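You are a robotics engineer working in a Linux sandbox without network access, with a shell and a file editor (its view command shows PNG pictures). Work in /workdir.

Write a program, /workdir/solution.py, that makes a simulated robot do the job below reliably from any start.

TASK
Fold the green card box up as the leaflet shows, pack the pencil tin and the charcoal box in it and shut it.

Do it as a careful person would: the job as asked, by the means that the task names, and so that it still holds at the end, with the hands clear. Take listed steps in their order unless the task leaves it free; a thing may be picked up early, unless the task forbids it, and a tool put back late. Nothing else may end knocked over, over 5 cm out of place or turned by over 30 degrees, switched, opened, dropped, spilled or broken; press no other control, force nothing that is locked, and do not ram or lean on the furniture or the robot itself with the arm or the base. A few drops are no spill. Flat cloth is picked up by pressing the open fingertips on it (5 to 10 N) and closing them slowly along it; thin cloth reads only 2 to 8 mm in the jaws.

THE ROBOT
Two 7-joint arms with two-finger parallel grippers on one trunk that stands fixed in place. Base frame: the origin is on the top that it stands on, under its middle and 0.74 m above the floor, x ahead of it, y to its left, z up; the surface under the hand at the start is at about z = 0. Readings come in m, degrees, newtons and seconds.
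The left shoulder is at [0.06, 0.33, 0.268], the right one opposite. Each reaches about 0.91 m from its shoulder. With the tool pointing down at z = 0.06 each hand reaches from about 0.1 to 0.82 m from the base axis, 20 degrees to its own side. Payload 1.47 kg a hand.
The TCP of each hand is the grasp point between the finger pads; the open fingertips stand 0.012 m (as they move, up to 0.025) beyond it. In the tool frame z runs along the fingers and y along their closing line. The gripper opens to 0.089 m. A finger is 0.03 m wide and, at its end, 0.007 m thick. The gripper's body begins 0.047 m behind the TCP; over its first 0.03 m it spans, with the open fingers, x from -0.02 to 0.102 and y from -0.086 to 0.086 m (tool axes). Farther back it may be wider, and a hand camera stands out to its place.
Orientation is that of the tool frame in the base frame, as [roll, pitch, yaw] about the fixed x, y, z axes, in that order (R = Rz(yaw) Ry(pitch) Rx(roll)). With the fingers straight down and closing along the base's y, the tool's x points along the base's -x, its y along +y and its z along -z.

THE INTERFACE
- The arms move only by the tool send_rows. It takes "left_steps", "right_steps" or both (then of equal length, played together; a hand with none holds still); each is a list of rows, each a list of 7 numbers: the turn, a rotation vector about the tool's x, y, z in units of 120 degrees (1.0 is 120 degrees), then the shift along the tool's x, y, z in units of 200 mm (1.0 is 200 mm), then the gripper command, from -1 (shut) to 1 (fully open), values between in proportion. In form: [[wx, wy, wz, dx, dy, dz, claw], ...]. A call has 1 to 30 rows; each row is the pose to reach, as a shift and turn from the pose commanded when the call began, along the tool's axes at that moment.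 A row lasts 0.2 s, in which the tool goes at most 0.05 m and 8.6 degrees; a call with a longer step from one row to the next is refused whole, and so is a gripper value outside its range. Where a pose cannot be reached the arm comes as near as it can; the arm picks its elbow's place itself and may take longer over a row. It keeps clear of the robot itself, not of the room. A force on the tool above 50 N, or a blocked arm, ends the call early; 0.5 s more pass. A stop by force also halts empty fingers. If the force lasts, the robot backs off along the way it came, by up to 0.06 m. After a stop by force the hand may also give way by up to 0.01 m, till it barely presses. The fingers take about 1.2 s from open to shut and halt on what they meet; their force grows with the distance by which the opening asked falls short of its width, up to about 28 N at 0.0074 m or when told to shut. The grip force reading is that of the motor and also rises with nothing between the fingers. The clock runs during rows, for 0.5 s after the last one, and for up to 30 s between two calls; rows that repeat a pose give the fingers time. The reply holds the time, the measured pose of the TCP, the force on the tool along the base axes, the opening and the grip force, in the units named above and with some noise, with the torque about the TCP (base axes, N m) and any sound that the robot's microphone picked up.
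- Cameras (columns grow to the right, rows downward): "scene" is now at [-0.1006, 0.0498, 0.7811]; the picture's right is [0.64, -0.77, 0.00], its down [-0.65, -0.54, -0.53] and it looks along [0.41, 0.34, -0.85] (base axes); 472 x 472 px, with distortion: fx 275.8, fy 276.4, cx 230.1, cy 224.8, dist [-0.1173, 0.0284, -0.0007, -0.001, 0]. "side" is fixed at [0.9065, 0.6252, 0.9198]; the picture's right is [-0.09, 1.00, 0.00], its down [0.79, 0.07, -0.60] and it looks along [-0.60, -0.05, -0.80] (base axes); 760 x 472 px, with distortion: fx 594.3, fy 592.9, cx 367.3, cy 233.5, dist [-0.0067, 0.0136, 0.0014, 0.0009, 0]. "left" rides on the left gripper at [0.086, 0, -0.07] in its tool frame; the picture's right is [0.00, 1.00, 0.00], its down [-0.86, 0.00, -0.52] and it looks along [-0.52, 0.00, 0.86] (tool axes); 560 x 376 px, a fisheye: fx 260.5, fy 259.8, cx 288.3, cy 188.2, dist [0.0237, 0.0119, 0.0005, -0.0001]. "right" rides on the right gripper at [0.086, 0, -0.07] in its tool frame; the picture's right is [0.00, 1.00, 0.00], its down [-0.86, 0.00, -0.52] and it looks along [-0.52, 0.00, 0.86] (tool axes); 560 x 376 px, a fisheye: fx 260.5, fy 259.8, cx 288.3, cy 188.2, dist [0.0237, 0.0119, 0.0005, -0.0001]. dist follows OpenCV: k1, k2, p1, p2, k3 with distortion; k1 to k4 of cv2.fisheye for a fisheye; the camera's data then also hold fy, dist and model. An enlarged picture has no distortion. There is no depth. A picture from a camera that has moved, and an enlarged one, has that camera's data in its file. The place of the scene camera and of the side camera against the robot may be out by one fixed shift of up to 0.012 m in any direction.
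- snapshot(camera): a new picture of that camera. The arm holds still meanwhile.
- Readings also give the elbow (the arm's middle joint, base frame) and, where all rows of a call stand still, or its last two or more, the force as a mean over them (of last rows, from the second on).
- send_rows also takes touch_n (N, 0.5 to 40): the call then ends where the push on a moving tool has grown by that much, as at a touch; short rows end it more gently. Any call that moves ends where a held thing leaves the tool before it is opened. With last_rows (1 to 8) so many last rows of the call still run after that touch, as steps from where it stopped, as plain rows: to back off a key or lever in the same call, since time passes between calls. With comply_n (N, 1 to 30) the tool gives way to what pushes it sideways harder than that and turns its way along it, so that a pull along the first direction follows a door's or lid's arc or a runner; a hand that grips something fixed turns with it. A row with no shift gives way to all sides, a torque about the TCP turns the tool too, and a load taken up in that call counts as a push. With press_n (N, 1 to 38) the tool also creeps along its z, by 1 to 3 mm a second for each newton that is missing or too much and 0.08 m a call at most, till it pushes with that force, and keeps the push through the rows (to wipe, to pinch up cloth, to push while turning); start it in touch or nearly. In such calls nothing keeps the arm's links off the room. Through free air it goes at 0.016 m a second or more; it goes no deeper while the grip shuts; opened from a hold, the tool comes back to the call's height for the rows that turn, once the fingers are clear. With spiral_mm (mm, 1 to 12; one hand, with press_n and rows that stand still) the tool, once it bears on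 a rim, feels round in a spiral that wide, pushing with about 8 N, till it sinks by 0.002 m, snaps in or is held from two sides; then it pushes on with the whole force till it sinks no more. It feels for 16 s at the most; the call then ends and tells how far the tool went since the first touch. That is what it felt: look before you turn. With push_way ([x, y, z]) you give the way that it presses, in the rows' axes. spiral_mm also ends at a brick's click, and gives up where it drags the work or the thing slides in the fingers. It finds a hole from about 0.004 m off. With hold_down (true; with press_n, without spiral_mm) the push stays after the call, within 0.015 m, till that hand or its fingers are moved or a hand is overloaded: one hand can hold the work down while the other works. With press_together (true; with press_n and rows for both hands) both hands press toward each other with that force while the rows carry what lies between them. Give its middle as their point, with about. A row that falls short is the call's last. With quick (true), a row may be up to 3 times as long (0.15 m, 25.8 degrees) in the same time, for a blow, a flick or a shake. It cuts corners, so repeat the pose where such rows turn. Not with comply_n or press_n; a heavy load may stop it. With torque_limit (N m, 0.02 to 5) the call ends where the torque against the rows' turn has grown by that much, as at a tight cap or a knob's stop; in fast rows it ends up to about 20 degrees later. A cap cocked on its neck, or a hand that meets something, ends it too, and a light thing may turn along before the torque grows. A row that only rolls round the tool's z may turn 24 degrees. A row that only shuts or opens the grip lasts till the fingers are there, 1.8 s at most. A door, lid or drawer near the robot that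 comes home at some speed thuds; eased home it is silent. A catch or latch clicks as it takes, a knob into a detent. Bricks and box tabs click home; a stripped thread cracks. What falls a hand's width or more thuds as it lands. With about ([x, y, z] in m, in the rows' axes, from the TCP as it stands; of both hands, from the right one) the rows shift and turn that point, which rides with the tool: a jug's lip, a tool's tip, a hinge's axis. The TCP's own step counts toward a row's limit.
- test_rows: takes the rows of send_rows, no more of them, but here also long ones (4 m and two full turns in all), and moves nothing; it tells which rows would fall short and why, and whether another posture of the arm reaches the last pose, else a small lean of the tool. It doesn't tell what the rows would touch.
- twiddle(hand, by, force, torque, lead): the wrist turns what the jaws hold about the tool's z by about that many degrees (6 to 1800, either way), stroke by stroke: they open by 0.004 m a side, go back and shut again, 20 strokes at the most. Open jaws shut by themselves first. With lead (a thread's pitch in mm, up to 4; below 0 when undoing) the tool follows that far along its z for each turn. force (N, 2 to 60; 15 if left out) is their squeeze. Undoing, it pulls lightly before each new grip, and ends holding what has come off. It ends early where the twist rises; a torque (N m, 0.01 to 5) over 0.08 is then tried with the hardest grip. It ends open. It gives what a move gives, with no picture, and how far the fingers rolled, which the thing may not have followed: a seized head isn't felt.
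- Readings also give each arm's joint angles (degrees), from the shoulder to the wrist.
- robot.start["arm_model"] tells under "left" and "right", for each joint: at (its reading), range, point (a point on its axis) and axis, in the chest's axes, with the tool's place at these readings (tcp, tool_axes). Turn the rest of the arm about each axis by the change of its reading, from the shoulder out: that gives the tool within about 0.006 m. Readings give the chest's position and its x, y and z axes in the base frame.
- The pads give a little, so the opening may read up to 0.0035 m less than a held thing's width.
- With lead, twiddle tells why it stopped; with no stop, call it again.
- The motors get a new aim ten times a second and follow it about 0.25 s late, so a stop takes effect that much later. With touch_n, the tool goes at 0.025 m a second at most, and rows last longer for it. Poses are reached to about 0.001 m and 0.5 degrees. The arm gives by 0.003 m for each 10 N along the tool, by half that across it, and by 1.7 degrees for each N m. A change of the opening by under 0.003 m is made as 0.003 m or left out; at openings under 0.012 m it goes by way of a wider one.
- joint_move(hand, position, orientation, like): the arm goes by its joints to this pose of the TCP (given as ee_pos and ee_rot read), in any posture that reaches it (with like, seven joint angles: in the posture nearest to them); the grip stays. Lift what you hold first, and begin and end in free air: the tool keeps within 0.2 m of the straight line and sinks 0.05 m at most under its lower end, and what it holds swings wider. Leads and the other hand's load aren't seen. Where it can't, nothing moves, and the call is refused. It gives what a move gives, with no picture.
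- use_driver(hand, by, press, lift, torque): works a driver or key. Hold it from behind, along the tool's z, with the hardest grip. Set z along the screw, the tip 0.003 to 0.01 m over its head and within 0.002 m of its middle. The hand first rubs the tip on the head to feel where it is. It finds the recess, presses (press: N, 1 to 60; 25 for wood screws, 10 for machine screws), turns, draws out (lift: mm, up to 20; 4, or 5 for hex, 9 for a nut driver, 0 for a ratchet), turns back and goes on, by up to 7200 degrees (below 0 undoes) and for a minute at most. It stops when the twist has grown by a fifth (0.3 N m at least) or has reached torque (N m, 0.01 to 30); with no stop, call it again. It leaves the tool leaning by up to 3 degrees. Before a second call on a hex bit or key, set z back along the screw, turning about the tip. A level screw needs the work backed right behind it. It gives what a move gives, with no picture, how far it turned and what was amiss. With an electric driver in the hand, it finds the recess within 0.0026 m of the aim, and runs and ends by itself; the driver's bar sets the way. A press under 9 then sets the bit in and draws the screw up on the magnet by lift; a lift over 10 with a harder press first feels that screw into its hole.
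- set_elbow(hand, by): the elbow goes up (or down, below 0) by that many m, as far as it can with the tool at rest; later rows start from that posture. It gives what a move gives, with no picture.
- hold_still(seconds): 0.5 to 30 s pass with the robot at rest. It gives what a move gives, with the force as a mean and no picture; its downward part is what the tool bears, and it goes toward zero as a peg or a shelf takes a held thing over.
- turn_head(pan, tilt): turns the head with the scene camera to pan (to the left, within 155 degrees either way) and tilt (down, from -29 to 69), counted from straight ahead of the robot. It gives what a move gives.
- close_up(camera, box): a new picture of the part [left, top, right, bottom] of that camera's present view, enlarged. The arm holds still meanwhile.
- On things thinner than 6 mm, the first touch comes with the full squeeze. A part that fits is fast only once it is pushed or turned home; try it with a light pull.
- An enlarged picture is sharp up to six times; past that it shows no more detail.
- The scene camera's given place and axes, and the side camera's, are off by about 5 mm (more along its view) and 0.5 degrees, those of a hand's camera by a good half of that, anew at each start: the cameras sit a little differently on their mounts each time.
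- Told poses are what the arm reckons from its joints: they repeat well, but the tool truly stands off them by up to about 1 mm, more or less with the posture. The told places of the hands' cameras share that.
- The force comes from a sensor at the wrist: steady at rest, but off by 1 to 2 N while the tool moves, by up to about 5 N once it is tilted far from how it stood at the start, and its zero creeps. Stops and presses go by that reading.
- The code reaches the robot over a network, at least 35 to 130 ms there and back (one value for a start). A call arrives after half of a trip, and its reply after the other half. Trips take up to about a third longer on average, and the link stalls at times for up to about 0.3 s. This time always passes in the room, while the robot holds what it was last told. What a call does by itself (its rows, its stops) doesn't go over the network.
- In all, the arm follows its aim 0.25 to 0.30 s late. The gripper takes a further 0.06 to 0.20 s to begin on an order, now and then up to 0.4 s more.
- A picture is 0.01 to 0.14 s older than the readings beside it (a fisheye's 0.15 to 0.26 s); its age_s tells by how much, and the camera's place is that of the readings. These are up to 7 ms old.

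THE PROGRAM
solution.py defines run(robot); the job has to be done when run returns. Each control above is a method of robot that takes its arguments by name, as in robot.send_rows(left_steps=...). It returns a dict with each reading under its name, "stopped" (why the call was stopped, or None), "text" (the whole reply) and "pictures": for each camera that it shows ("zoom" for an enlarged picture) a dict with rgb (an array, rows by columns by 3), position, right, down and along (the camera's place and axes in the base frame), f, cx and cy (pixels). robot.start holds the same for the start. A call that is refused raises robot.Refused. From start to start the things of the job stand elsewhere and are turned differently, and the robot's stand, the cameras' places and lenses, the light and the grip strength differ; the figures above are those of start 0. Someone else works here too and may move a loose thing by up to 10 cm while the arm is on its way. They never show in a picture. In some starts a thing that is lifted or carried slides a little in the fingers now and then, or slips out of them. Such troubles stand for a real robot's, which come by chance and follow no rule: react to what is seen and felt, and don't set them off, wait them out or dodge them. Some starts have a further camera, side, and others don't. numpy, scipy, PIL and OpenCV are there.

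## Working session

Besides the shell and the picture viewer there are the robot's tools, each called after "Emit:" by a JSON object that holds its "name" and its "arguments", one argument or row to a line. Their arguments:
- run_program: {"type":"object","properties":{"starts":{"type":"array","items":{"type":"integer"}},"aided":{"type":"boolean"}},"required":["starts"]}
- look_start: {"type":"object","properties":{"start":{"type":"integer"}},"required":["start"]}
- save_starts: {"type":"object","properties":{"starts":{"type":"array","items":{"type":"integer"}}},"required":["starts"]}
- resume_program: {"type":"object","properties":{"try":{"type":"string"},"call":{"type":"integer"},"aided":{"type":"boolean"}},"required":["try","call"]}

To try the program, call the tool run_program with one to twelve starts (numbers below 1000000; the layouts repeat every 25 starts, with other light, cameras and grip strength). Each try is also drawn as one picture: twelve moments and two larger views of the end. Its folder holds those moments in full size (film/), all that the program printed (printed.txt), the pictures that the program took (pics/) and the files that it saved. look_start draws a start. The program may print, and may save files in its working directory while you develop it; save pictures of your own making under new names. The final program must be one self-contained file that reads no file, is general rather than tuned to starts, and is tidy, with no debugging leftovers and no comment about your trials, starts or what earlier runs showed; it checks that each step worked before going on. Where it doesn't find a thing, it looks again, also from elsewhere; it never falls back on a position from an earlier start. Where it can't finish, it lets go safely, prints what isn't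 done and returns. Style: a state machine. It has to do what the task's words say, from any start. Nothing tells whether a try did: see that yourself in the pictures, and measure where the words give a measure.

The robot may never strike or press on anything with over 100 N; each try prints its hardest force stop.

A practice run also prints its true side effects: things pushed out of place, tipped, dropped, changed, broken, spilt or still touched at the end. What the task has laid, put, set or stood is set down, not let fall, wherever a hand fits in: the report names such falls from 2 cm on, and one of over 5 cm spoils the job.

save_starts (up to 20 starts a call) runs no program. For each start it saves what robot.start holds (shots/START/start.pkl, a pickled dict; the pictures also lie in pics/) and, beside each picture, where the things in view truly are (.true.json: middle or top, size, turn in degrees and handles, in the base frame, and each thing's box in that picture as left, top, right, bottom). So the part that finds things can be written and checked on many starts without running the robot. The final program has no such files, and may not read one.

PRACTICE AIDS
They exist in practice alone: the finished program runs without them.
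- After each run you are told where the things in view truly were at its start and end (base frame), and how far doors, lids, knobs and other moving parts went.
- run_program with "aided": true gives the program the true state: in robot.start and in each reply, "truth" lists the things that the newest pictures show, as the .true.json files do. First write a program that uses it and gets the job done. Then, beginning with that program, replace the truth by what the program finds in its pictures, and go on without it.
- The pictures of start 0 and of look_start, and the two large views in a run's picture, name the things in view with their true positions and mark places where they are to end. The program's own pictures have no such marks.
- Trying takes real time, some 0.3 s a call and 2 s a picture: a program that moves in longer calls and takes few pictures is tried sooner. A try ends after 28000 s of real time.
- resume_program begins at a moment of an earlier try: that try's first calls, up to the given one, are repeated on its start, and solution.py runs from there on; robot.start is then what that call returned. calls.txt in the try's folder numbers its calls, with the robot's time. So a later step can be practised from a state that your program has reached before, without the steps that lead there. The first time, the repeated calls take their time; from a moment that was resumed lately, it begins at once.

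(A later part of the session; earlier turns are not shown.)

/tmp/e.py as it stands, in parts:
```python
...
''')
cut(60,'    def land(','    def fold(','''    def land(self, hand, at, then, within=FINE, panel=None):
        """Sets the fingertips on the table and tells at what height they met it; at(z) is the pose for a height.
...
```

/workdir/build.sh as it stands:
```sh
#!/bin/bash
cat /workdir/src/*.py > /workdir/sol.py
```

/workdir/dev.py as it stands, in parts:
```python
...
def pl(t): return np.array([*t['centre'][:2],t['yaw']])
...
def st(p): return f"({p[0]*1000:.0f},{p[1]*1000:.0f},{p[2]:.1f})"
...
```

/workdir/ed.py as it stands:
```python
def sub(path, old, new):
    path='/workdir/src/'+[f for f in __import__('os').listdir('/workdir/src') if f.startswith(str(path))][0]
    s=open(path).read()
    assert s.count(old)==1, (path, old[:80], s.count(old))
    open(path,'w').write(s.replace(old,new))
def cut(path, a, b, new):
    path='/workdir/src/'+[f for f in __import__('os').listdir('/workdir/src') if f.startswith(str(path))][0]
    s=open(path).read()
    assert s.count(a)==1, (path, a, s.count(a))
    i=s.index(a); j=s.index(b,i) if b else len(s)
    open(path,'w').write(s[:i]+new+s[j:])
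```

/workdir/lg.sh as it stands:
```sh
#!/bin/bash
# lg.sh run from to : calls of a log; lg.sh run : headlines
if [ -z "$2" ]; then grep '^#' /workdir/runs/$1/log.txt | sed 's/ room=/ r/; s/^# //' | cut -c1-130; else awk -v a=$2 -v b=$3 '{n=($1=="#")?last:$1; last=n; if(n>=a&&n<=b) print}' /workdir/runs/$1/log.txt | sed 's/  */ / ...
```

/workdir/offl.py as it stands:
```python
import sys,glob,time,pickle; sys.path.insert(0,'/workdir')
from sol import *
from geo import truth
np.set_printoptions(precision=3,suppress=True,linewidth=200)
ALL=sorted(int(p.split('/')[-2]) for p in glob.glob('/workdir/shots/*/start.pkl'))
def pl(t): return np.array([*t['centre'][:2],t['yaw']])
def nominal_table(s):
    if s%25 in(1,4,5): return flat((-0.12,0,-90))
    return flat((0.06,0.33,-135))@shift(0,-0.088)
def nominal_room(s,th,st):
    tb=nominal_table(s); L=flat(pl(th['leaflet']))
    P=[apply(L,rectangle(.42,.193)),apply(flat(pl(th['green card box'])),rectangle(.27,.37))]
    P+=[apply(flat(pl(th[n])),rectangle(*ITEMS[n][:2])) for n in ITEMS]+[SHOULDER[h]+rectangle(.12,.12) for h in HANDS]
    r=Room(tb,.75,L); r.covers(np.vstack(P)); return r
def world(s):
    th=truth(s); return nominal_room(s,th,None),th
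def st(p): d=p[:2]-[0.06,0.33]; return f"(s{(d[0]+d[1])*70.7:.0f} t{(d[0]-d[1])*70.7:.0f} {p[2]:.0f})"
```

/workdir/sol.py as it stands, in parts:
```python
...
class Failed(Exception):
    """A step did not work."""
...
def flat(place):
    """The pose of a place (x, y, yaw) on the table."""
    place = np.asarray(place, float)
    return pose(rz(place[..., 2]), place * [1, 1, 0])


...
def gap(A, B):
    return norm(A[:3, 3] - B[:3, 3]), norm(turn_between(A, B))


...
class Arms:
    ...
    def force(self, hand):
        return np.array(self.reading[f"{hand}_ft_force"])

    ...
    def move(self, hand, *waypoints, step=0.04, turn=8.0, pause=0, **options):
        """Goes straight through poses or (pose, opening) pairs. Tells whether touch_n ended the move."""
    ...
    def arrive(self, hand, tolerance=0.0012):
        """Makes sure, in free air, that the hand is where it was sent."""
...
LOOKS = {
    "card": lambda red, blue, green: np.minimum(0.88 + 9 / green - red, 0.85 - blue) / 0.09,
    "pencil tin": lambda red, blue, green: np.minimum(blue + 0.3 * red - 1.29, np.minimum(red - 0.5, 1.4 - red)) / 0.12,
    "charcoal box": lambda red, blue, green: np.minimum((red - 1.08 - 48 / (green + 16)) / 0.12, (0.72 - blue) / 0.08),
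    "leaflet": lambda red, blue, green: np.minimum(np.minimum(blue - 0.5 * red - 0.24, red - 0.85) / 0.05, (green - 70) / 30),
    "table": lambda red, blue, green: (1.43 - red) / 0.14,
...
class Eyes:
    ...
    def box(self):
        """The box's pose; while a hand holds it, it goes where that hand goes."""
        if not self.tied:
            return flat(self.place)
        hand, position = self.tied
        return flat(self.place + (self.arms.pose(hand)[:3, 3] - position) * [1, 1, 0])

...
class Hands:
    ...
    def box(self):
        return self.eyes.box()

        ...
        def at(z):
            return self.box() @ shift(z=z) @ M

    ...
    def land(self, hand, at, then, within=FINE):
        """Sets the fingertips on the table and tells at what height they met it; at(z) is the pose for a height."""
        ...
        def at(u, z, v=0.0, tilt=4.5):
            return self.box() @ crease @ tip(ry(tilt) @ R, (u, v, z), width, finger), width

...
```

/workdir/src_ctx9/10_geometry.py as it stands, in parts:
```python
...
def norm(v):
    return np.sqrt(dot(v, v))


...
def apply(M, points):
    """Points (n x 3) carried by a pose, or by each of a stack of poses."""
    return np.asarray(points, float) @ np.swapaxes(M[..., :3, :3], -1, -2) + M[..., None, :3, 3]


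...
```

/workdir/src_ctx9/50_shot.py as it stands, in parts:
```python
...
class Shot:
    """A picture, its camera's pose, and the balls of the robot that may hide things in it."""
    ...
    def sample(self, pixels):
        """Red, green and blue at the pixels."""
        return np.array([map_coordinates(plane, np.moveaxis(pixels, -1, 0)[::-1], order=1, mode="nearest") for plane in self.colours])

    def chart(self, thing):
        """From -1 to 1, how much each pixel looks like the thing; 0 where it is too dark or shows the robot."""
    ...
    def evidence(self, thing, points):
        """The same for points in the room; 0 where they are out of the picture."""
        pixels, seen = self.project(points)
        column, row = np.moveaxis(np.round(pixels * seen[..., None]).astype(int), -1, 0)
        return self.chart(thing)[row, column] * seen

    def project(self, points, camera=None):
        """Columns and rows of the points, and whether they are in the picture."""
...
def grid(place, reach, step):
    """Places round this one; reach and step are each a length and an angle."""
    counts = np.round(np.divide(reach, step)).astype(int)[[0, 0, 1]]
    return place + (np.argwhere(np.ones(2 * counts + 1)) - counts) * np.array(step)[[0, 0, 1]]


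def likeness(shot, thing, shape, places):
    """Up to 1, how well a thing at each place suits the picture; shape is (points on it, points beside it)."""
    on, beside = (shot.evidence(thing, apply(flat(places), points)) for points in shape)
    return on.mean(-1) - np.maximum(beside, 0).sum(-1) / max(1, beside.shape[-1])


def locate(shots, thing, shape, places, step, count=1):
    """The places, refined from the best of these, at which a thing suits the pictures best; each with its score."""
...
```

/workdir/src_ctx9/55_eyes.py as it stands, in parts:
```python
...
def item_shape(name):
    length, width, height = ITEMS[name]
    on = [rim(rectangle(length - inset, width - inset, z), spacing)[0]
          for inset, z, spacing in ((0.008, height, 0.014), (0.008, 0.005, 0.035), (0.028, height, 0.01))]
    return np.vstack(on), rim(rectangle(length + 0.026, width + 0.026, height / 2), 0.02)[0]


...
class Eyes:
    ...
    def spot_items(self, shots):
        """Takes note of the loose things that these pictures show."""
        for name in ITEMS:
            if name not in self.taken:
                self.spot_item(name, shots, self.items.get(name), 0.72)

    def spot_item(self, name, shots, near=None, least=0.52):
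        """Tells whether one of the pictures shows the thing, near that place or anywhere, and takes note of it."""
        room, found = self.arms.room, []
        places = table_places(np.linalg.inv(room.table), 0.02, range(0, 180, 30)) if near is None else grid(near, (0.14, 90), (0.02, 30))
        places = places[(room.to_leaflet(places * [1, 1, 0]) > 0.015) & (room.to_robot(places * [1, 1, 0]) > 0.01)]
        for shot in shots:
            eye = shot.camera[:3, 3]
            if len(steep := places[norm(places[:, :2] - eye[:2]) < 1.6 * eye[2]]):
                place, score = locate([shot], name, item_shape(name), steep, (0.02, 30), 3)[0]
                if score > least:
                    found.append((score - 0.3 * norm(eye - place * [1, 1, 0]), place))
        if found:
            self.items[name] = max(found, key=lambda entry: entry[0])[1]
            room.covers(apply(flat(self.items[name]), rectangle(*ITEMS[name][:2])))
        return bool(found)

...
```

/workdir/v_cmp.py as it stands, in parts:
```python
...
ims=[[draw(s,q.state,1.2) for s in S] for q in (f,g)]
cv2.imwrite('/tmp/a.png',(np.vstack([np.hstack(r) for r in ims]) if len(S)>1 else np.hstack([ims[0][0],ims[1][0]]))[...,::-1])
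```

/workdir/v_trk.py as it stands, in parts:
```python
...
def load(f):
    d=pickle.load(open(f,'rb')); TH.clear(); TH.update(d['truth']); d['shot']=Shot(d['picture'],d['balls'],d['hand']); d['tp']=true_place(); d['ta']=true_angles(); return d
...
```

```bash
cd /workdir && ./lg.sh 073_start113 312 356 140 | grep -v "snap\|ERR\|go<"
```

```text
 315 trk lr (456,613,140.0) n=191 f=0.94 sd=0.3,0.08 0s
 316 t=570 approach<land:1547 l tip=[115.1 234.3 86.4] F=[-1.2 0.3 0.8] w=39.6 O=[-1 -1 27] 
 317 t=574 land<fold:1595 l tip=[114.6 235.1 8.2] F=[-1.3 0.1 1.3] w=39.6 O=[-1 -1 27] 
 318 t=576 land<fold:1598 l tip=[114.6 234.8 2.2] F=[-1.1 0.5 1.7] w=39.6 O=[-1 -1 27] 
 319 t=579 fold:1631 l tip=[92.3 234.5 25.2] F=[9.7 -0.2 3.] w=41.6 O=[-6 3 29] RW=35
 320 t=580 fold:1634 l tip=[110.8 235.2 2.5] F=[-0.8 1.1 3.3] w=39.6 O=[-5 3 29] RW=11
 321 t=584 fold:1631 l tip=[85.9 235.9 31.3] F=[9.1 4.3 6.9] w=41.6 O=[-7 3 29] RW=50
 322 t=585 fold:1634 l tip=[111.6 234.8 3.3] F=[-1.1 1.9 5.4] w=39.6 O=[-6 2 29] RW=13
 323 t=589 fold:1631 l tip=[82.8 235.9 28.3] F=[1.4 0.3 -1.9] w=40.0 O=[-7 3 29] RW=57
 324 t=590 fold:1634 l tip=[111.7 234.3 3.8] F=[-0.9 0.1 4.7] w=39.6 O=[-7 3 29] RW=17
 325 t=593 fold:1631 l tip=[82.8 235.8 28.7] F=[1.2 0.1 -1.5] w=40.0 O=[-7 2 29] RW=57
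 326 t=595 fold:1634 l tip=[111.5 234.1 3.3] F=[-1.7 1.3 5.] w=40.0 O=[-6 3 29] RW=15
 327 t=598 fold:1631 l tip=[82.6 235.3 29.7] F=[0.9 -0.4 -0.8] w=40.0 O=[-6 2 29] RW=58
 328 t=599 fold:1634 l tip=[111.6 234.4 3.9] F=[-1.5 1.5 5.8] w=40.0 O=[-6 2 29] RW=16
# TROUBLE at 328 in crease: the right wing doesn't come up
 334 t=609 release<let_go:1585 r tip=[7.7 254.4 79.7] F=[-0.6 -0. 1.2] w=0.0 
 335 t=610 hold release<let_go:1586 r tip=[7.8 253.8 80.7] F=[-0.3 -0.1 1.1] w=0.0 
 336 t=611 release<let_go:1586 r tip=[4.7 247.7 110.2] F=[-0.6 0.2 0.8] w=0.0 
 338 trk lr (462,608,139.0) n=427 f=0.83 sd=0.3,0.11 RW=12~2.4(42, 3) 0s
# 338 t=611 crease [right wing] v0 by left room=24 at (462,608,139.0)
 341 trk lr (462,608,139.0) n=405 f=0.86 sd=0.3,0.10 0s
 342 t=615 approach<hold:1547 r tip=[3.3 251.5 100.9] F=[-0.3 0.2 0.7] w=0.0 
 343 t=619 hold:1564 r tip=[3.4 251.5 22.5] F=[-0.5 0.1 1.] w=0.0 
 344 t=620 hold:1566 r tip=[3.6 251.5 14.6] F=[-0.6 0. 1.] w=0.0 
 345 t=623 hold:1571 r tip=[3.5 252.6 13.6] F=[-1.2 -0.5 26.8] w=0.0 
 352 trk lr (462,608,139.2) n=173 f=0.85 sd=0.3,0.08 0s
 353 t=631 approach<land:1547 l tip=[115.8 234.1 86.7] F=[-1.5 -0.2 1.1] w=39.6 el=41 O=[-1 0 27] 
 354 t=635 land<fold:1595 l tip=[115.4 234.3 8.3] F=[-1.4 -0. 1.] w=39.6 O=[-1 -1 27] 
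 355 t=636 land<fold:1598 l tip=[115.2 234.3 6.7] F=[-1.7 -0.4 1.2] w=39.6 O=[-1 -1 27] 
# TROUBLE at 355 in crease: the fingers came down on the card
```

```bash
cd /workdir && export OMP_NUM_THREADS=1 OPENBLAS_NUM_THREADS=1 && python - <<'E'
s=open('/tmp/e.py').read()
s=s[:s.index("cut(60,'    def land(")]+'''
sub(60,"""        arms.arrive(hand)
        arms.move(hand, at(-0.004), step=0.003, touch_n=1.5)
        height = arms.aim[hand][2, 3] - at(0)[0][2, 3]
        if height > 0.0026:
            raise Failed("the fingers came down on the card")
        return height
""","""        arms.arrive(hand)
        self.idle_force = arms.force(hand)
        arms.move(hand, at(-0.004), step=0.003, touch_n=1.5)
        height = arms.aim[hand][2, 3] - at(0)[0][2, 3]
        if height > 0.0026 and self.station.name not in self.stroked:
            raise Failed("the fingers came down on the card")
        return height if height < 0.0026 else 0.001

    def bears(self, hand, crease, most):
        \\"\\"\\"Whether a lifted panel pushes back on the finger. From now on it may not lie flat.\\"\\"\\"
        self.stroked.add(self.station.name)
        return 1.2 < (self.arms.force(hand) - self.idle_force) @ (self.box() @ crease)[:3, 0] < most
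""")
sub(60,"if top > 35 and 2 < arms.force(hand) @ (self.box() @ crease)[:3, 0] < 9:","if self.bears(hand, crease, 9.5) and top > 35:")
sub(60,"if 1 < arms.force(hand) @ (self.box() @ crease)[:3, 0] < 8:","if self.bears(hand, crease, 8):")
'''
open('/tmp/e.py','w').write(s)
E
python /tmp/e.py && ./build.sh && grep -n "screens\|MARGINS" sol.py fake.py dev.py offl.py | cut -c1-170; cat fake.py; ./lg.sh 073_start116 | tail -32
```

```text
sol.py:681:MARGINS = np.array([0.008, 0.014, 0.022, 0.022, 0.02, 0.02, 0.012, 0.014, 0.028, 0.028])
sol.py:828:        """For each pose, the room left in each of the respects that MARGINS lists; others is a set of balls or None."""
sol.py:865:            needed = np.minimum(care * MARGINS, (at_ends - 0.003 + 0.12 * care ** 2 * away[..., None]).min(1))
sol.py:933:        good = np.nonzero((self.clearance(hand, poses, width, self.clutter(), other) > MARGINS + 0.003).all(-1))[0]
sol.py:948:        if other != self.busy and apart(swept[1], self.balls(other)) < MARGINS[-1]:
sol.py:1387:    def sight(self, M, points, screens):
sol.py:1391:        seen = (abs(np.arctan2(x, z)) < 0.95) & (abs(np.arctan2(y, z)) < 0.66) & ~hidden(camera[:3, 3], points, screens)
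sol.py:1411:            for M in poses[(free > MARGINS + 0.005).all(-1)]:
sol.py:1413:                worth = self.sight(M, points, joined(fixed_balls(), other, mine)) - 0.3 * (apart(mine, other) < MARGINS[-1])
"""kinematic stand-in for the robot, to catch plain bugs"""
import sys,pickle,os; sys.path.insert(0,'/workdir')
import dev; from dev import *; from geo import truth
class Fake:
    class Refused(Exception): pass
    def __init__(s,n):
        s.start=pickle.load(open(f'shots/{n}/start.pkl','rb')); s.start['truth']=list(truth(n).values()); s.r={k:v for k,v in s.start.items() if k not in('pictures','truth')}
        s.M={h:pose(Rotation.from_euler('xyz',s.r[h+'_ee_rot'],degrees=True).as_matrix(),s.r[h+'_ee_pos']) for h in HANDS}
    def hold_still(s,seconds): return dict(s.r)
    def set_elbow(s,hand,by): s.r[hand+"_joint angles"]=solve(hand,s.M[hand])*MIRROR[hand]; return dict(s.r)
    def snapshot(s,camera): return dict(s.r,pictures=s.start['pictures'])
    def send_rows(s,**k):
        for h in HANDS:
            if h+'_steps' in k:
                R=np.array(k[h+'_steps']); P=[s.M[h]]+[s.M[h]@pose(spin(r[:3]*120),r[3:6]*.2) for r in R]
                for a,b in zip(P,P[1:]): assert gap(a,b)[0]<.05 and gap(a,b)[1]<8.6,gap(a,b)
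                q=np.array(s.r[h+'_joint angles'])*MIRROR[h]
                for M in P: q=solve(h,M,q)
                s.r[h+'_joint angles']=q*MIRROR[h]
                M=s.M[h]=P[-1]; w=(R[-1,6]+1)*.0445; s.r['time']+=.2*len(R)+.6
                who=[f.function for f in inspect.stack(0)]
                if w<.001 and 'take_wall' in who: w=.003
                if w<.001 and (JOB[0].arms.loaded or 'pick' in who): w=.04
                F=[0,0,26] if 'press_n' in k else [0,0,0]
                if 'fold' in who or 'front_wall' in who: F=s.M[h][:3,1]*5*np.sign(dot(s.M[h][:3,1],M[:3,3]-apply(JOB[0].eyes.box(),[(0,.235*('wing' in JOB[0].hands.station.name),0)])[0]))
                s.r.update({h+'_ee_pos':M[:3,3],h+'_ee_rot':Rotation.from_matrix(M[:3,:3]).as_euler('xyz',degrees=True),h+'_gripper_width':w,h+'_elbow':posture(h,M,w)[0][2],h+'_ft_force':F})
        return dict(s.r)
class E(Eyes):
    def survey(self):
        from offl import nominal_room
        c=TH['green card box']['centre']; s=1 if (c[1]<0 or c[0]<0.1) else 0
        self.arms.room=nominal_room(s,TH,None); self.place=true_place(); self.items={n:pl(TH[n]) for n in ITEMS}
    def look_at_box(self,worked=None,within=ROUGH,slack=1.0,shots=None,views=4):
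        points=apply(self.box(),card_points(self.angles,0.05))
        if not self.glance(points): self.view(points)
    def spot_item(self,*a): return True
r=Fake(int(sys.argv[1])); D='/tmp/fk/'+sys.argv[1]; os.system(f'rm -rf {D}; mkdir -p {D}'); os.chdir(D); dev.main(r,eyes=E,tries=4)
273 t=540 crease  [left wing] v0 by left r24 at (448,654,157.4)
OK left wing 93 true 93
306 t=602 clear pencil tin [flap] v0 by right r13 at (440,656,158.7) -> (506,556,141.5)
322 t=636 shift_box  [flap] v0 by right r13 at (440,656,158.7) -> (506,556,141.5)
335 t=657 shift_box  [flap] v0 by right r14 at (506,556,141.1) -> (532,522,133.6)
347 t=675 crease  [flap] v0 by right r14 at (532,523,133.6)
OK flap 58 true 60
387 t=750 shift_box  [back wall] v0 by right r16 at (535,530,133.4) -> (381,496,148.4)
431 t=844 crease  [back wall] v0 by right r16 at (381,496,148.1)
OK back wall 42 true 44
509 t=997 pack  [pencil tin] v0 by left r24 at (380,497,147.7)
547 t=1074 pack  [charcoal box] v0 by left r24 at (382,497,147.8)
566 t=1109 pack  [charcoal box] v0 by left r24 at (382,497,147.8)
TROUBLE at 570 in pack: the charcoal box has been moved
573 t=1117 pack  [charcoal box] v0 by left r24 at (372,500,147.5)
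TROUBLE at 579 in pack: the charcoal box has been moved
589 t=1141 pack  [charcoal box] v0 by left r24 at (382,495,147.6)
TROUBLE at 605 in pack: the charcoal box has been moved
617 t=1178 pack  [charcoal box] v0 by left r24 at (381,496,147.7)
TROUBLE at 630 in pack: the charcoal box has been moved
648 t=1219 pack  [charcoal box] v0 by left r24 at (381,496,148.0)
TROUBLE at 663 in pack: the charcoal box has been moved
671 t=1252 pack  [charcoal box] v0 by left r24 at (381,496,148.0)
TROUBLE at 681 in pack: the charcoal box has been moved
694 t=1284 pack  [charcoal box] v0 by left r24 at (381,496,147.8)
TROUBLE at 709 in pack: the charcoal box has been moved
723 t=1324 pack  [charcoal box] v0 by left r24 at (381,496,147.8)
TROUBLE at 737 in pack: the charcoal box has been moved
748 t=1357 pack  [charcoal box] v0 by left r24 at (381,496,147.9)
775 t=1408 crease  [lid] v0 by right r12 at (380,496,148.1)
OK lid 87 true 95
END missing [] t=1548 calls=849 wall=2196 cpu=156
```

```bash
cd /workdir && sed -i "s/                if 'fold' in who or 'front_wall' in who: F=/                if ('fold' in who or 'front_wall' in who) and 'land' not in who: F=/; s/^    def spot_item(self,\*a): return True/    def spot_item(self,*a): return True\n    def watch_leaflet(self): pass/" fake.py && ./lg.sh 073_start116 547 606 130 | grep -v "snap\|go<\|hold \|let_go"; ./lg.sh 073_start116 606 760 130 | grep "item\|ERR.*[cp](" 
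```

```text
 547 item p (397,516,144.2) ERR (0,-1,-2.8) z=12 tilt=0
# 547 t=1074 pack [charcoal box] v0 by left room=24 at (382,497,147.8)
 555 item c (73,197,2.8) ERR (3,-1,3.8) z=9 tilt=0
 556 t=1089 pick<park:1903 l tip=[82.7 405.8 74.2] F=[0. -0.6 0.1] w=62.4 el=49 
 557 t=1092 pick<park:1904 l tip=[82.3 405.9 14.3] F=[0.1 -0.8 0.2] w=62.4 
 558 t=1095 pick<park:1906 l tip=[83.8 407. 11.] F=[0. -0.8 0.9] w=37.5 
 559 t=1096 pick<park:1910 l tip=[83.9 407.2 50.9] F=[0.5 -0.8 -0.1] w=37.5 el=48 
 563 t=1104 set_down<put:1918 l tip=[-145. 516.7 11.] F=[0.4 -0.7 1.1] w=37.2 el=42 
 564 t=1106 set_down<put:1924 l tip=[-145.7 517.1 12.4] F=[0.3 -0.5 0.] w=50.4 el=42 
 565 t=1107 set_down<put:1925 l tip=[-145.4 516.7 72.8] F=[0.2 -0.5 0.1] w=50.4 
 566 t=1109 set_down<put:1926 l tip=[-148.8 518.5 79.3] F=[0.3 -0.4 0.1] w=80.4 
# 566 t=1109 pack [charcoal box] v0 by left room=24 at (382,497,147.8)
 568 item c none
 568 item c none
 570 item c (222,-2,119.5) ERR (-2,-1,0.5) z=9 tilt=0
# TROUBLE at 570 in pack: the charcoal box has been moved
 573 trk l (372,500,147.5) n=34 f=0.72 sd=1.3,0.67 0s
 573 ERR (10,1,-0.5)
# 573 t=1117 pack [charcoal box] v0 by left room=24 at (372,500,147.5)
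 576 item c none
 576 item c none
 579 item c (221,-0,118.3) ERR (-0,-2,-0.7) z=9 tilt=0
# TROUBLE at 579 in pack: the charcoal box has been moved
 589 trk l (382,495,147.6) n=191 f=0.72 sd=0.5,0.15 0s
 589 ERR (-2,-0,-0.4)
# 589 t=1141 pack [charcoal box] v0 by left room=24 at (382,495,147.6)
 601 item c none
 601 item c none
 605 item c (225,-3,116.4) ERR (-4,-4,-2.6) z=9 tilt=0
# TROUBLE at 605 in pack: the charcoal box has been moved
 617 ERR (-1,-0,-0.3) c(-4,-4,-2.6)
 627 item c none
 627 item c none
 630 t=1196 snap view<find_item:1394 
 630 item c (225,0,120.0) ERR (-2,-5,1.0) z=9 tilt=0
 648 ERR (-1,-0,-0.1) c(-2,-5,1.0)
 657 item c none
 657 item c none
 663 t=1241 snap view<find_item:1394 
 663 item c (222,-0,119.3) ERR (-0,-2,0.3) z=9 tilt=0
 678 item c none
 678 item c none
 681 t=1268 snap view<find_item:1394 
 681 item c (222,-1,118.9) ERR (-1,-2,-0.1) z=9 tilt=0
 703 item c none
 703 item c none
 709 t=1306 snap view<find_item:1394 
 709 item c (222,-1,118.6) ERR (-1,-1,-0.4) z=9 tilt=0
 734 item c none
 734 item c none
 737 t=1343 snap view<find_item:1394 
 737 item c (225,0,120.0) ERR (-2,-5,1.0) z=9 tilt=0
 748 ERR (-1,-0,-0.1) c(7,-1,-6.2)
 753 item c (222,3,120.3) ERR (2,-4,1.3) z=9 tilt=0
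```

```bash
cd /workdir && export OMP_NUM_THREADS=1 OPENBLAS_NUM_THREADS=1 && cat > v_it3.py <<'E'
import sys,pickle; sys.path.insert(0,'/workdir')
from dev import *
rows=[]
for a in sys.argv[1:]:
    run,n=a.split(':'); D=pickle.load(open(f'/workdir/runs/{run}/itm_{int(n):03d}.pkl','rb')); name=D['name']
    k,pic,balls,hand,cam=D['shots'][0]; s=Shot(pic,balls,hand); s.camera=cam; t=pl(D['truth'][name])
    on,be=item_shape(name); im=pic['rgb'].copy(); ch=np.uint8(127+127*s.chart(name))[...,None].repeat(3,-1)
    for P,c in((on,(0,255,0)),(be,(255,0,255))):
        for p in s.project(apply(flat(t),P))[0]: cv2.circle(ch,tuple(map(int,p)),1,c,-1)
    px=s.project(apply(flat(t),on))[0]; r,g,b=s.sample(px)
    print(a,'score',likeness(s,name,(on,be),t),s.evidence(name,apply(flat(t),on)).mean(),np.maximum(s.evidence(name,apply(flat(t),be)),0).mean(),np.percentile(r/g,[10,50,90]),np.percentile(b/g,[10,50,90]),np.percentile(g,[10,50,90]))
    rows.append(np.hstack([im,ch]))
cv2.imwrite('/tmp/a.png',np.vstack(rows)[...,::-1])
E
python v_it3.py 073_start116:568 073_start116:753; ./lg.sh 073_start118 495 510 | grep item
```

```text
073_start116:568 score 0.2420053 0.2420053 0.0 [1.034 1.429 2.557] [0.346 0.698 0.879] [ 47.099 174.371 246.785]
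073_start116:753 score 0.6158195 0.6158195 0.0 [1.147 1.677 2.921] [0.31  0.548 0.804] [ 32.384 134.675 210.943]
 498 item c none
 498 item c none
 507 t=904 snap view<find_item:1394 
 507 item c (102,95,123.9) ERR (-1,2,-1.1) z=9 tilt=0
```

View /tmp/a.png

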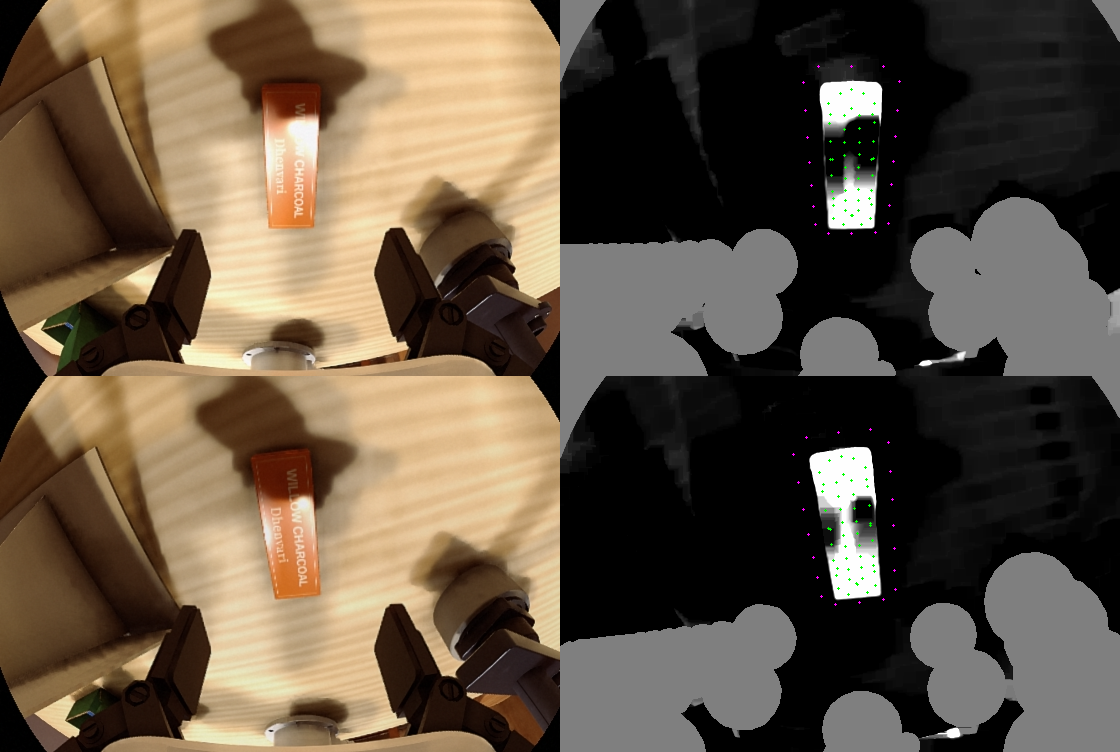

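```bash
cd /workdir && export OMP_NUM_THREADS=1 OPENBLAS_NUM_THREADS=1 && cat > /tmp/a.py <<'E'
import sys,pickle,glob; sys.path.insert(0,'/workdir')
from dev import *
old=dict(LOOKS)
def glare(f): return lambda r,b,g: np.where((r*g>252)&(g>215)&(b>.8),np.maximum(f(r,b,g),0),f(r,b,g))
c2=lambda red, blue, green: np.minimum((red - 1.08 - 48 / (green + 16)) / 0.12, (0.72 + np.maximum(green - 110, 0) / 300 - blue) / 0.08)
V=[old,{**old,'charcoal box':c2},{'charcoal box':glare(c2),'pencil tin':glare(old['pencil tin'])}]
R={}
for f in sorted(glob.glob('/workdir/runs/07[23]_*/itm_*.pkl')):
    D=pickle.load(open(f,'rb')); name=D['name']
    if len(D['shots'])>1 or name not in D['truth']: continue
    k,pic,balls,hand,cam=D['shots'][0]; t=pl(D['truth'][name]); sc=[]
    if norm(cam[:2,3]-t[:2])>.16: continue
    for v in V:
        LOOKS.update(v); s=Shot(pic,balls,hand); s.camera=cam
        p,q=locate([s],name,item_shape(name),grid(t,(.02,10),(.01,10)),(.02,30))[0]; sc.append(q)
    R.setdefault(name,[]).append(sc)
    if min(sc)<.6: print(f[14:],name[0],np.round(sc,2),st(p-t))
for n in R: print(n,len(R[n]),np.percentile(R[n],[5,25,50],axis=0))
E
python /tmp/a.py
```

```text
072_start13/itm_783.pkl c [0.54 0.54 0.54] (5,-3,0.0)
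072_start8/itm_103.pkl p [0.57 0.57 0.57] (0,2,0.0)
073_start116/itm_568.pkl c [0.27 0.35 0.63] (2,-2,3.6)
073_start116/itm_576.pkl c [0.23 0.25 0.25] (2,-3,3.6)
073_start116/itm_601.pkl c [0.25 0.32 0.6 ] (0,-2,0.0)
073_start116/itm_627.pkl c [0.29 0.34 0.39] (0,-5,0.0)
073_start116/itm_657.pkl c [0.19 0.2  0.2 ] (0,-5,0.0)
073_start116/itm_678.pkl c [0.51 0.61 0.69] (5,-2,0.0)
073_start116/itm_703.pkl c [0.15 0.17 0.17] (0,-3,0.0)
073_start116/itm_734.pkl c [0.2  0.26 0.28] (0,-3,0.0)
073_start118/itm_498.pkl c [0.22 0.21 0.21] (7,-8,0.0)
pencil tin 44 [[0.733 0.733 0.733]
 [0.883 0.883 0.883]
 [0.963 0.963 0.963]]
charcoal box 47 [[0.207 0.221 0.221]
 [0.641 0.73  0.731]
 [0.98  1.    1.   ]]
```

```bash
cd /workdir && export OMP_NUM_THREADS=1 OPENBLAS_NUM_THREADS=1 && python v_it3.py 073_start116:703 073_start118:498
```

```text
073_start116:703 score 0.0927668 0.0927668 0.0 [1.029 1.325 2.154] [0.379 0.728 0.886] [ 68.502 176.062 232.328]
073_start118:498 score 0.1191025 0.1191025 0.0 [1.007 1.254 3.087] [0.29  0.614 0.81 ] [ 34.198 192.158 239.145]
```

View /tmp/a.png

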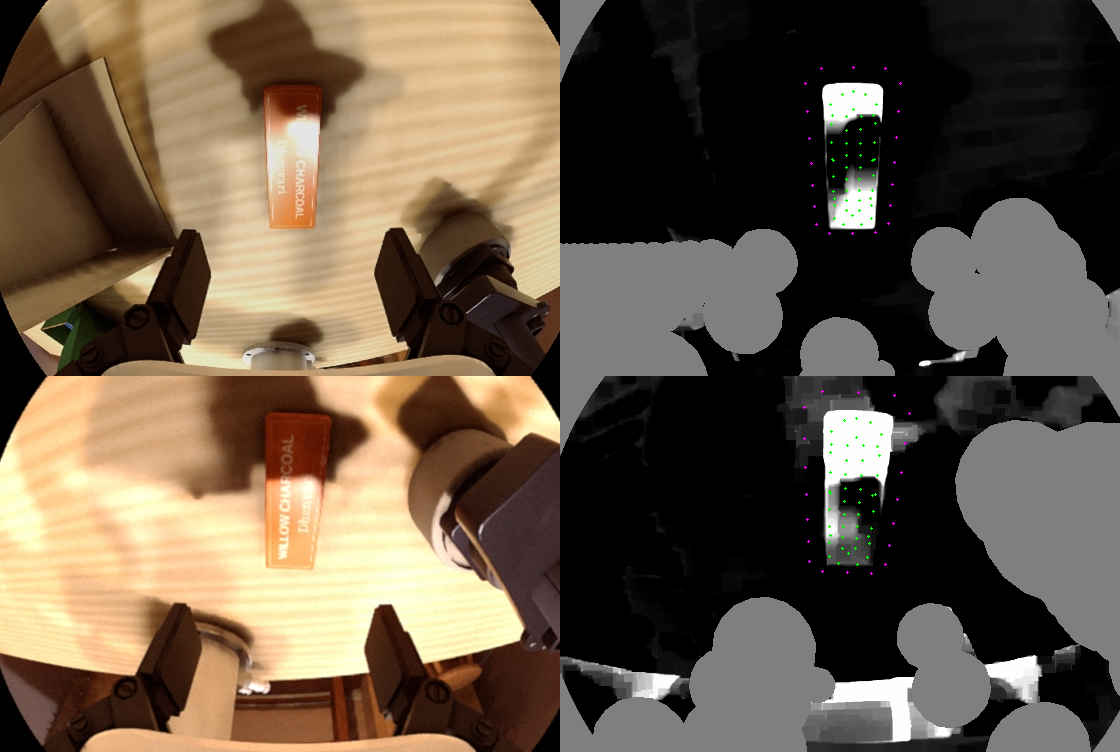

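```bash
cd /workdir && export OMP_NUM_THREADS=1 OPENBLAS_NUM_THREADS=1 && python - <<'E'
from ed import *
sub(55,'''                self.spot_item(name, shots, self.items.get(name), 0.72)
''','''                self.spot_item(name, shots, self.items.get(name), 0.72, 0.72)
''')
sub(55,'''    def spot_item(self, name, shots, near=None, least=0.52):
        """Tells whether one of the pictures shows the thing, near that place or anywhere, and takes note of it."""
''','''    def spot_item(self, name, shots, near=None, least=0.52, least_there=0.05):
        """Tells whether one of the pictures shows the thing, near that place or anywhere, and takes note of it.
        Right at that place a lesser likeness will do, as glare may wash out a part of it."""
''')
sub(55,'''                if score > least:
''','''                there = near is not None and np.less(gap(flat(place), flat(near)), (0.015, 12)).all()
                if score > (least_there if there else least):
''')
E
./build.sh; ./lg.sh 073_start115 500 556 130 | grep "trk\|ERR\|^#"; echo; ./lg.sh 073_start118 560 612 130 | grep "trk\|ERR\|^#"; echo; ./lg.sh 073_start117 305 345 140 | grep -v "snap\|go<\|let_go"
```

```text
 505 trk l (448,462,141.1) n=85 f=0.51 sd=0.6,0.23 0s
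 509 trk ll (447,465,142.2) n=170 f=0.50 sd=0.4,0.14 1s
 509 trk l (447,465,142.2) n=92 f=0.68 sd=0.5,0.18 0s
 509 ERR (1,-0,0.2) L+8 BW-7
 511 trk l (447,464,142.3) n=91 f=0.44 sd=0.4,0.16 0s
 513 trk ll (447,465,142.5) n=173 f=0.49 sd=0.4,0.12 1s
 513 trk l (447,466,142.3) n=84 f=0.67 sd=0.5,0.16 0s
 513 ERR (2,-1,0.2) L+8 BW-7
 515 trk l (447,464,142.3) n=91 f=0.43 sd=0.4,0.16 0s
 518 trk ll (447,465,142.4) n=229 f=0.58 sd=0.3,0.12 1s
 518 trk l (446,465,142.5) n=116 f=0.65 sd=0.4,0.16 0s
 518 ERR (2,0,0.4) L+8 BW-7
 525 item c (424,432,142.3) ERR (2,-0,0.3) z=12 tilt=0
# 525 t=970 crease [lid] v0 by right room=13 at (446,465,142.5)
 527 trk l (448,464,142.2) n=72 f=0.44 sd=0.5,0.24 0s
 530 trk ll (447,465,142.1) n=201 f=0.46 sd=0.4,0.15 1s
 530 trk l (447,465,142.3) n=139 f=0.50 sd=0.6,0.21 0s
 533 trk lll (447,464,142.1) n=361 f=0.51 sd=0.3,0.12 1s
 533 trk l (452,459,140.3) n=126 f=0.49 sd=0.5,0.22 0s
 535 trk llll (447,464,142.1) n=496 f=0.56 sd=0.3,0.10 1s
 535 trk l (447,465,142.2) n=105 f=0.59 sd=0.5,0.16 0s
 540 trk lllll (447,465,142.2) n=585 f=0.57 sd=0.2,0.09 2s
 540 trk l (446,465,142.5) n=78 f=0.51 sd=0.6,0.21 0s
# TROUBLE at 540 in crease: the box is not to be seen
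 543 trk l (446,465,142.5) n=85 f=0.56 sd=0.5,0.21 BW=41~1.5(11, 0) L=11~2.5(0, 1) 1s
 545 trk ll (446,465,142.3) n=291 f=0.69 sd=0.3,0.13 BW=40~1.1(24, 1) L=13~1.4(1, 10) 1s
 550 trk lll (447,465,142.4) n=483 f=0.61 sd=0.3,0.10 BW=41~0.9(34, 4) L=12~1.2(18, 34) 2s
 550 trk l (447,464,142.1) n=195 f=0.55 sd=0.6,0.22 BW=40~1.4(10, 3) L=13~2.0(18, 8) 1s
 552 trk llll (447,465,142.4) n=628 f=0.60 sd=0.3,0.10 BW=41~0.8(39, 7) L=11~1.2(20, 40) 3s
 552 trk l (447,464,142.5) n=169 f=0.75 sd=0.5,0.18 BW=39~1.6(5, 3) L=14~2.7(2, 4) 0s
 552 ERR (1,1,0.4) L+5 BW-5
# 552 t=1025 crease [lid] v0 by right room=13 at (447,464,142.5)
 555 trk l (447,463,142.5) n=74 f=0.43 sd=0.5,0.25 0s

 561 trk l (570,463,128.7) n=101 f=0.58 sd=0.4,0.16 0s
 563 trk ll (569,464,128.7) n=188 f=0.50 sd=0.4,0.12 1s
 563 trk l (569,465,129.1) n=98 f=0.52 sd=0.6,0.22 0s
 565 trk lll (569,465,128.8) n=329 f=0.49 sd=0.3,0.11 1s
 565 trk l (568,465,128.9) n=149 f=0.49 sd=0.5,0.17 0s
 567 trk llll (569,464,128.7) n=517 f=0.54 sd=0.3,0.10 1s
 567 trk l (568,464,128.7) n=203 f=0.77 sd=0.5,0.14 0s
 567 ERR (1,3,0.2) BW-4 L+6
 572 trk l (466,316,162.4) n=17 f=0.23 sd=1.8,0.54 0s
 575 trk ll (569,465,128.7) n=269 f=0.56 sd=0.4,0.13 1s
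 575 trk l (567,466,129.6) n=195 f=0.71 sd=0.4,0.13 0s
 575 ERR (4,2,1.1) BW-4 L+6
 584 trk l (511,404,127.7) n=107 f=0.48 sd=0.6,0.20 0s
 587 trk ll (510,404,127.7) n=304 f=0.54 sd=0.4,0.14 1s
 587 trk l (509,405,128.0) n=189 f=0.57 sd=0.6,0.22 0s
 589 trk lll (510,404,127.7) n=378 f=0.51 sd=0.4,0.12 1s
 589 trk l (402,282,155.4) n=17 f=0.19 sd=0.8,0.42 0s
 592 trk llll (510,404,127.7) n=495 f=0.53 sd=0.4,0.11 1s
 592 trk l (508,404,128.1) n=118 f=0.60 sd=0.6,0.25 0s
 594 trk lllll (510,404,127.8) n=580 f=0.54 sd=0.3,0.10 2s
 594 trk l (510,404,128.0) n=92 f=0.62 sd=0.6,0.18 0s
# TROUBLE at 594 in shift_box: the box is not to be seen
 597 trk l (509,404,127.7) n=83 f=0.56 sd=0.6,0.19 0s
 600 trk ll (510,404,127.7) n=237 f=0.53 sd=0.4,0.14 1s
 600 trk l (511,401,126.6) n=162 f=0.54 sd=0.5,0.17 0s
 602 trk lll (510,404,127.6) n=299 f=0.46 sd=0.4,0.11 1s
 602 trk l (510,404,127.7) n=55 f=0.44 sd=0.6,0.16 0s
 604 trk llll (510,403,127.6) n=401 f=0.50 sd=0.3,0.10 1s
 604 trk l (510,403,127.9) n=105 f=0.61 sd=0.4,0.20 0s
 607 trk lllll (510,403,127.6) n=539 f=0.54 sd=0.3,0.09 2s
 607 trk l (510,405,128.0) n=134 f=0.69 sd=0.5,0.19 0s
 607 ERR (3,1,0.5) L+6
# 607 t=1098 crease [lid] v0 by right room=24 at (510,405,128.0)
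 610 trk l (511,402,128.1) n=96 f=0.60 sd=0.4,0.23 0s
 612 trk ll (512,401,127.8) n=212 f=0.58 sd=0.3,0.12 1s
 612 trk l (510,403,127.6) n=110 f=0.52 sd=0.5,0.20 0s

 305 t=506 approach<hold:1547 r tip=[4.4 54.1 101.4] F=[-0.3 0.9 -0.1] w=0.0 el=41 
 306 t=509 hold:1564 r tip=[5.3 53.8 23.4] F=[-0.3 1.1 0.1] w=0.0 el=51 
 307 t=511 hold:1566 r tip=[5.2 54.1 15.2] F=[-0.1 1. 0.2] w=0.0 el=51 
 308 t=513 hold:1571 r tip=[4.5 55.2 13.3] F=[-4. 1.1 27.2] w=0.0 el=59 
 312 trk lr (386,456,139.7) n=254 f=0.77 sd=0.2,0.07 0s
 312 ERR (-1,2,0.1) c(6,9,-0.5)
 313 t=519 approach<land:1547 l tip=[0.3 -176.6 87.1] F=[0.5 -0.3 0.7] w=40.0 O=[-4 1 27] 
 314 t=523 land<front_wall:1595 l tip=[0.8 -177. 8.6] F=[0.6 -0.5 0.5] w=40.0 O=[-4 1 27] 
 315 t=524 hold land<front_wall:1597 l tip=[0.8 -177. 8.8] F=[0.4 -0.6 0.6] w=40.0 O=[-4 1 27] 
 316 t=525 land<front_wall:1597 l tip=[-0.2 -175.6 9.3] F=[0.3 -0.4 0.7] w=40.0 O=[-4 1 27] 
 317 t=527 land<front_wall:1598 l tip=[-0. -176. 3.] F=[0.6 -0.2 0.6] w=40.0 O=[-4 1 27] 
 318 t=530 front_wall:1702 l tip=[-0.1 -148.5 40.] F=[0.9 -10.1 6.] w=41.6 O=[-4 5 29] IW=24 WT=23
 319 t=531 front_wall:1703 l tip=[-0. -171.7 3.7] F=[0.7 -0.6 1.3] w=40.0 O=[-4 5 29] IW=6 WT=5
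 320 t=536 front_wall:1704 l tip=[-0.4 -124.7 68.1] F=[-1.1 -3. 1.4] w=40.5 O=[-4 4 29] FW=30 IW=21 WT=22
 321 t=538 front_wall:1710 l tip=[0.2 -61.9 74.4] F=[1.7 -2.3 3.4] w=40.5 O=[-4 4 28] FW=83 IW=13 WT=16
 322 t=541 front_wall:1711 l tip=[-0.1 -39.9 56.2] F=[1.2 -1.1 7.5] w=40.5 O=[-4 4 28] FW=91 IW=20 LFE=95 RFE=96 WT=66
 323 t=550 hold front_wall:1712 l tip=[-0.1 -39.2 54.8] F=[1. -0.4 6.3] w=40.0 O=[-4 4 28] IW=18 WT=71
 324 t=553 front_wall:1713 l tip=[0.2 -157.8 68.] F=[-0.6 -0.8 1.7] w=53.7 O=[-4 4 29] FW=42 IW=7 LFE=92 RFE=93 WT=35
 325 t=556 front_wall:1718 l tip=[0.1 -62. 44.9] F=[0.3 -4.1 3.6] w=54.3 O=[-3 4 28] FW=91 IW=14 WT=64
 326 t=560 front_wall:1719 l tip=[-1. -67.6 20.4] F=[-0.2 1.6 0.7] w=34.3 O=[-4 3 28] IW=41 RFE=92 RS=90 WT=97 STOP row 11 (left hand): the 
 327 t=561 front_wall:1719 l tip=[-1. -69. 19.7] F=[-1.1 1.7 4.2] w=31.6 O=[-3 3 28] IW=44 LFE=90
 328 t=563 front_wall:1720 l tip=[-0.7 -73.7 9.] F=[0.6 4.6 9.2] w=28.9 O=[-3 3 28] IW=60 RFE=90
 329 t=564 front_wall:1721 l tip=[-0.7 -77.9 10.] F=[2.3 -4.9 0.9] w=14.9 O=[-4 6 30] FW=89 IW=100 WT=72
 330 t=566 front_wall:1723 l tip=[0.4 -81.2 7.8] F=[0.5 -0.5 0.6] w=31.6 O=[-3 3 28] RS=89 WT=79
 331 t=567 front_wall:1724 l tip=[0.4 -81.2 85.7] F=[0.9 -0.3 0.3] w=31.6 O=[-3 3 27] IW=100
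# TROUBLE at 331 in crease: the inner wall doesn't come home
 337 trk lr (384,455,139.6) n=251 f=0.72 sd=0.3,0.10 FW=90~0.5(0, 0) WT=38~2.5(50, 2) 1s
 341 trk lrl (383,455,139.7) n=350 f=0.73 sd=0.2,0.09 FW=89~0.3(31, 0) WT=38~1.0(35, 15) 1s
 341 ERR (-1,2,0.2) WT-42 IW-51 c(6,9,-0.5)
# 341 t=582 crease [front wall] v0 by left room=24 at (383,455,139.7)
 344 trk lr (383,455,139.8) n=260 f=0.84 sd=0.3,0.11 0s
 344 ERR (-0,2,0.3) WT-42 IW-51 c(6,9,-0.5)
 345 t=587 approach<hold:1547 r tip=[4.4 53.8 101.3] F=[-0.3 1.2 0.1] w=0.0 
```

```bash
cd /workdir && export OMP_NUM_THREADS=1 OPENBLAS_NUM_THREADS=1 && cat v_one.py v_rep.py; ./lg.sh 073_start115 430 505 130 | grep "trk\|ERR\|^#\|BW=" | cut -c1-110 | head -24; python v_one.py 073_start115:530_2
```

```text
"""fit at the true state: v_one.py run:n_k ... -> /tmp/a.png"""
from offl import *
import dev
def true_state(d):
    dev.TH.clear(); dev.TH.update(d['truth']); x=d['prior'][0].copy(); x[PLACE]=dev.true_place()
    for n,v in dev.true_angles().items(): x[CREASE[n]]=v
    return x
def draw(s,x,k=1.5):
    rows,normal,off=match(s,x,4); px=s.project(OUTLINE.placed(x,rows)[1])[0]
    im=cv2.resize((255*(s.picture['rgb']/255.)**.6).astype(np.uint8),None,fx=k,fy=k,interpolation=cv2.INTER_CUBIC)
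    for p,o in zip(px,off): cv2.circle(im,tuple(np.round((p+.5)*k-.5).astype(int).tolist()),1,(0,255,255) if abs(o)<1.6 else (255,255,0) if np.isfinite(o) else (255,0,0),-1)
    return im
if __name__=='__main__':
    out=[]
    for a in sys.argv[1:]:
        r,n=a.split(':'); d=pickle.load(open(f'runs/{r}/trk_{n}.pkl','rb')); S=[Shot(*s[1:]) for s in d['shots']]
        x=true_state(d); C=d['prior'][1].copy(); C[:ANGLES.stop]=0; C[:,:ANGLES.stop]=0; C+=np.diag(np.r_[SPREADS[:3],[.5]*len(PANELS),[0]*12]**2)
        f=Fit(S,x,C); print(a,f.found.sum(),round(f.found.mean(),2),(f.state-x)[:3]*[1000,1000,1],f.state[ANGLES.stop:]*([1,1,1,1000,1000,1000]*2))
        out+=[draw(s,f.state) for s in S]
    out+=[0*out[0]]*(len(out)%2)
    cv2.imwrite('/tmp/a.png',np.vstack([np.hstack(out[i:i+2]) for i in range(0,len(out),2)])[...,::-1])
"""replay the tracker: v_rep.py run n_k[:worked] ... with true angles before / as stored"""
from v_one import *
class A: room=None; loaded=None
def replay(f,worked=None,angles=None,stored=False):
    d=pickle.load(open(f,'rb')); S=[Shot(*s[1:]) for s in d['shots']]; x=true_state(d); p=d['prior'][0]
    e=Eyes(A()); e.place=p[PLACE]; e.mounts=p[ANGLES.stop:]; e.angles=dict(zip(PANELS,(p if stored else x)[ANGLES])); e.angles.update(angles or {})
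    e.covariance=d['prior'][1].copy(); e.covariance[ANGLES]=0; e.covariance[:,ANGLES]=0
    t=time.time(); fit=dev._track(e,S,worked,d['slack'])
    print(f.split('/',1)[1],len(S),f'n={fit.found.sum()} f={fit.found.mean():.2f} sc={fit.score:.0f}',np.round((fit.state-x)[:3]*[1000,1000,1],1),*[f"{dev.ab(w)}={fit.state[CREASE[w]]:.0f}/{x[CREASE[w]]:.0f}" for w in (sets_of(worked)[0] if worked else [])],f'{time.time()-t:.1f}s')
    return S,fit
if __name__=='__main__':
    for f in sorted(glob.glob('runs/070_start10/trk_4[2-9]*.pkl')): replay(f,'lid',SHUT)
    for f in ['runs/070_start7/trk_486_2.pkl','runs/070_start0/trk_525_2.pkl','runs/070_start2/trk_522_2.pkl']: replay(f,'lid',OPEN)
 430 trk lrl (447,463,142.6) n=236 f=0.49 sd=0.3,0.10 1s
 430 trk l (445,463,142.5) n=94 f=0.75 sd=0.4,0.17 0s
 430 ERR (2,3,0.5) L+8 BW-7 c(10,-4,0.3)
 434 trk lr (450,462,142.0) n=152 f=0.50 sd=0.4,0.11 1s
 439 trk lrl (451,462,141.7) n=209 f=0.46 sd=0.4,0.10 1s
 439 trk l (447,467,141.9) n=62 f=0.60 sd=0.7,0.21 0s
 443 trk lrll (447,464,142.7) n=341 f=0.49 sd=0.3,0.08 1s
 443 trk l (444,465,142.6) n=135 f=0.53 sd=0.4,0.15 0s
 446 trk lrlll (447,464,142.3) n=500 f=0.57 sd=0.3,0.10 1s
 446 trk l (446,464,142.5) n=149 f=0.90 sd=0.5,0.13 0s
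 446 ERR (2,2,0.4) L+8 BW-7 c(10,-4,0.3)
 451 trk lr (449,463,142.1) n=149 f=0.50 sd=0.4,0.12 1s
 453 trk lrl (447,463,142.5) n=222 f=0.50 sd=0.3,0.08 1s
 453 trk l (447,463,142.1) n=89 f=0.79 sd=0.4,0.19 0s
 453 ERR (1,1,-0.0) L+8 BW-7 c(10,-4,0.3)
 459 item p (463,479,142.1) ERR (-0,-0,0.1) z=12 tilt=0
# 459 t=855 pack [charcoal box] v0 by left room=24 at (447,463,142.1)
 468 item c (-0,133,65.7) ERR (-4,-1,-3.3) z=9 tilt=0
# 478 t=889 pack [charcoal box] v0 by left room=24 at (447,463,142.1)
 496 item c (157,85,68.8) ERR (-0,-2,-0.2) z=9 tilt=0
 505 trk l (448,462,141.1) n=85 f=0.51 sd=0.6,0.23 0s
073_start115:530_2 213 0.46 [-0.61   0.505  0.061] [ 0.015  0.298  0.115 -0.777  0.102 -2.665 -0.014 -0.081 -0.315 -1.677 -0.065 -4.219]
```

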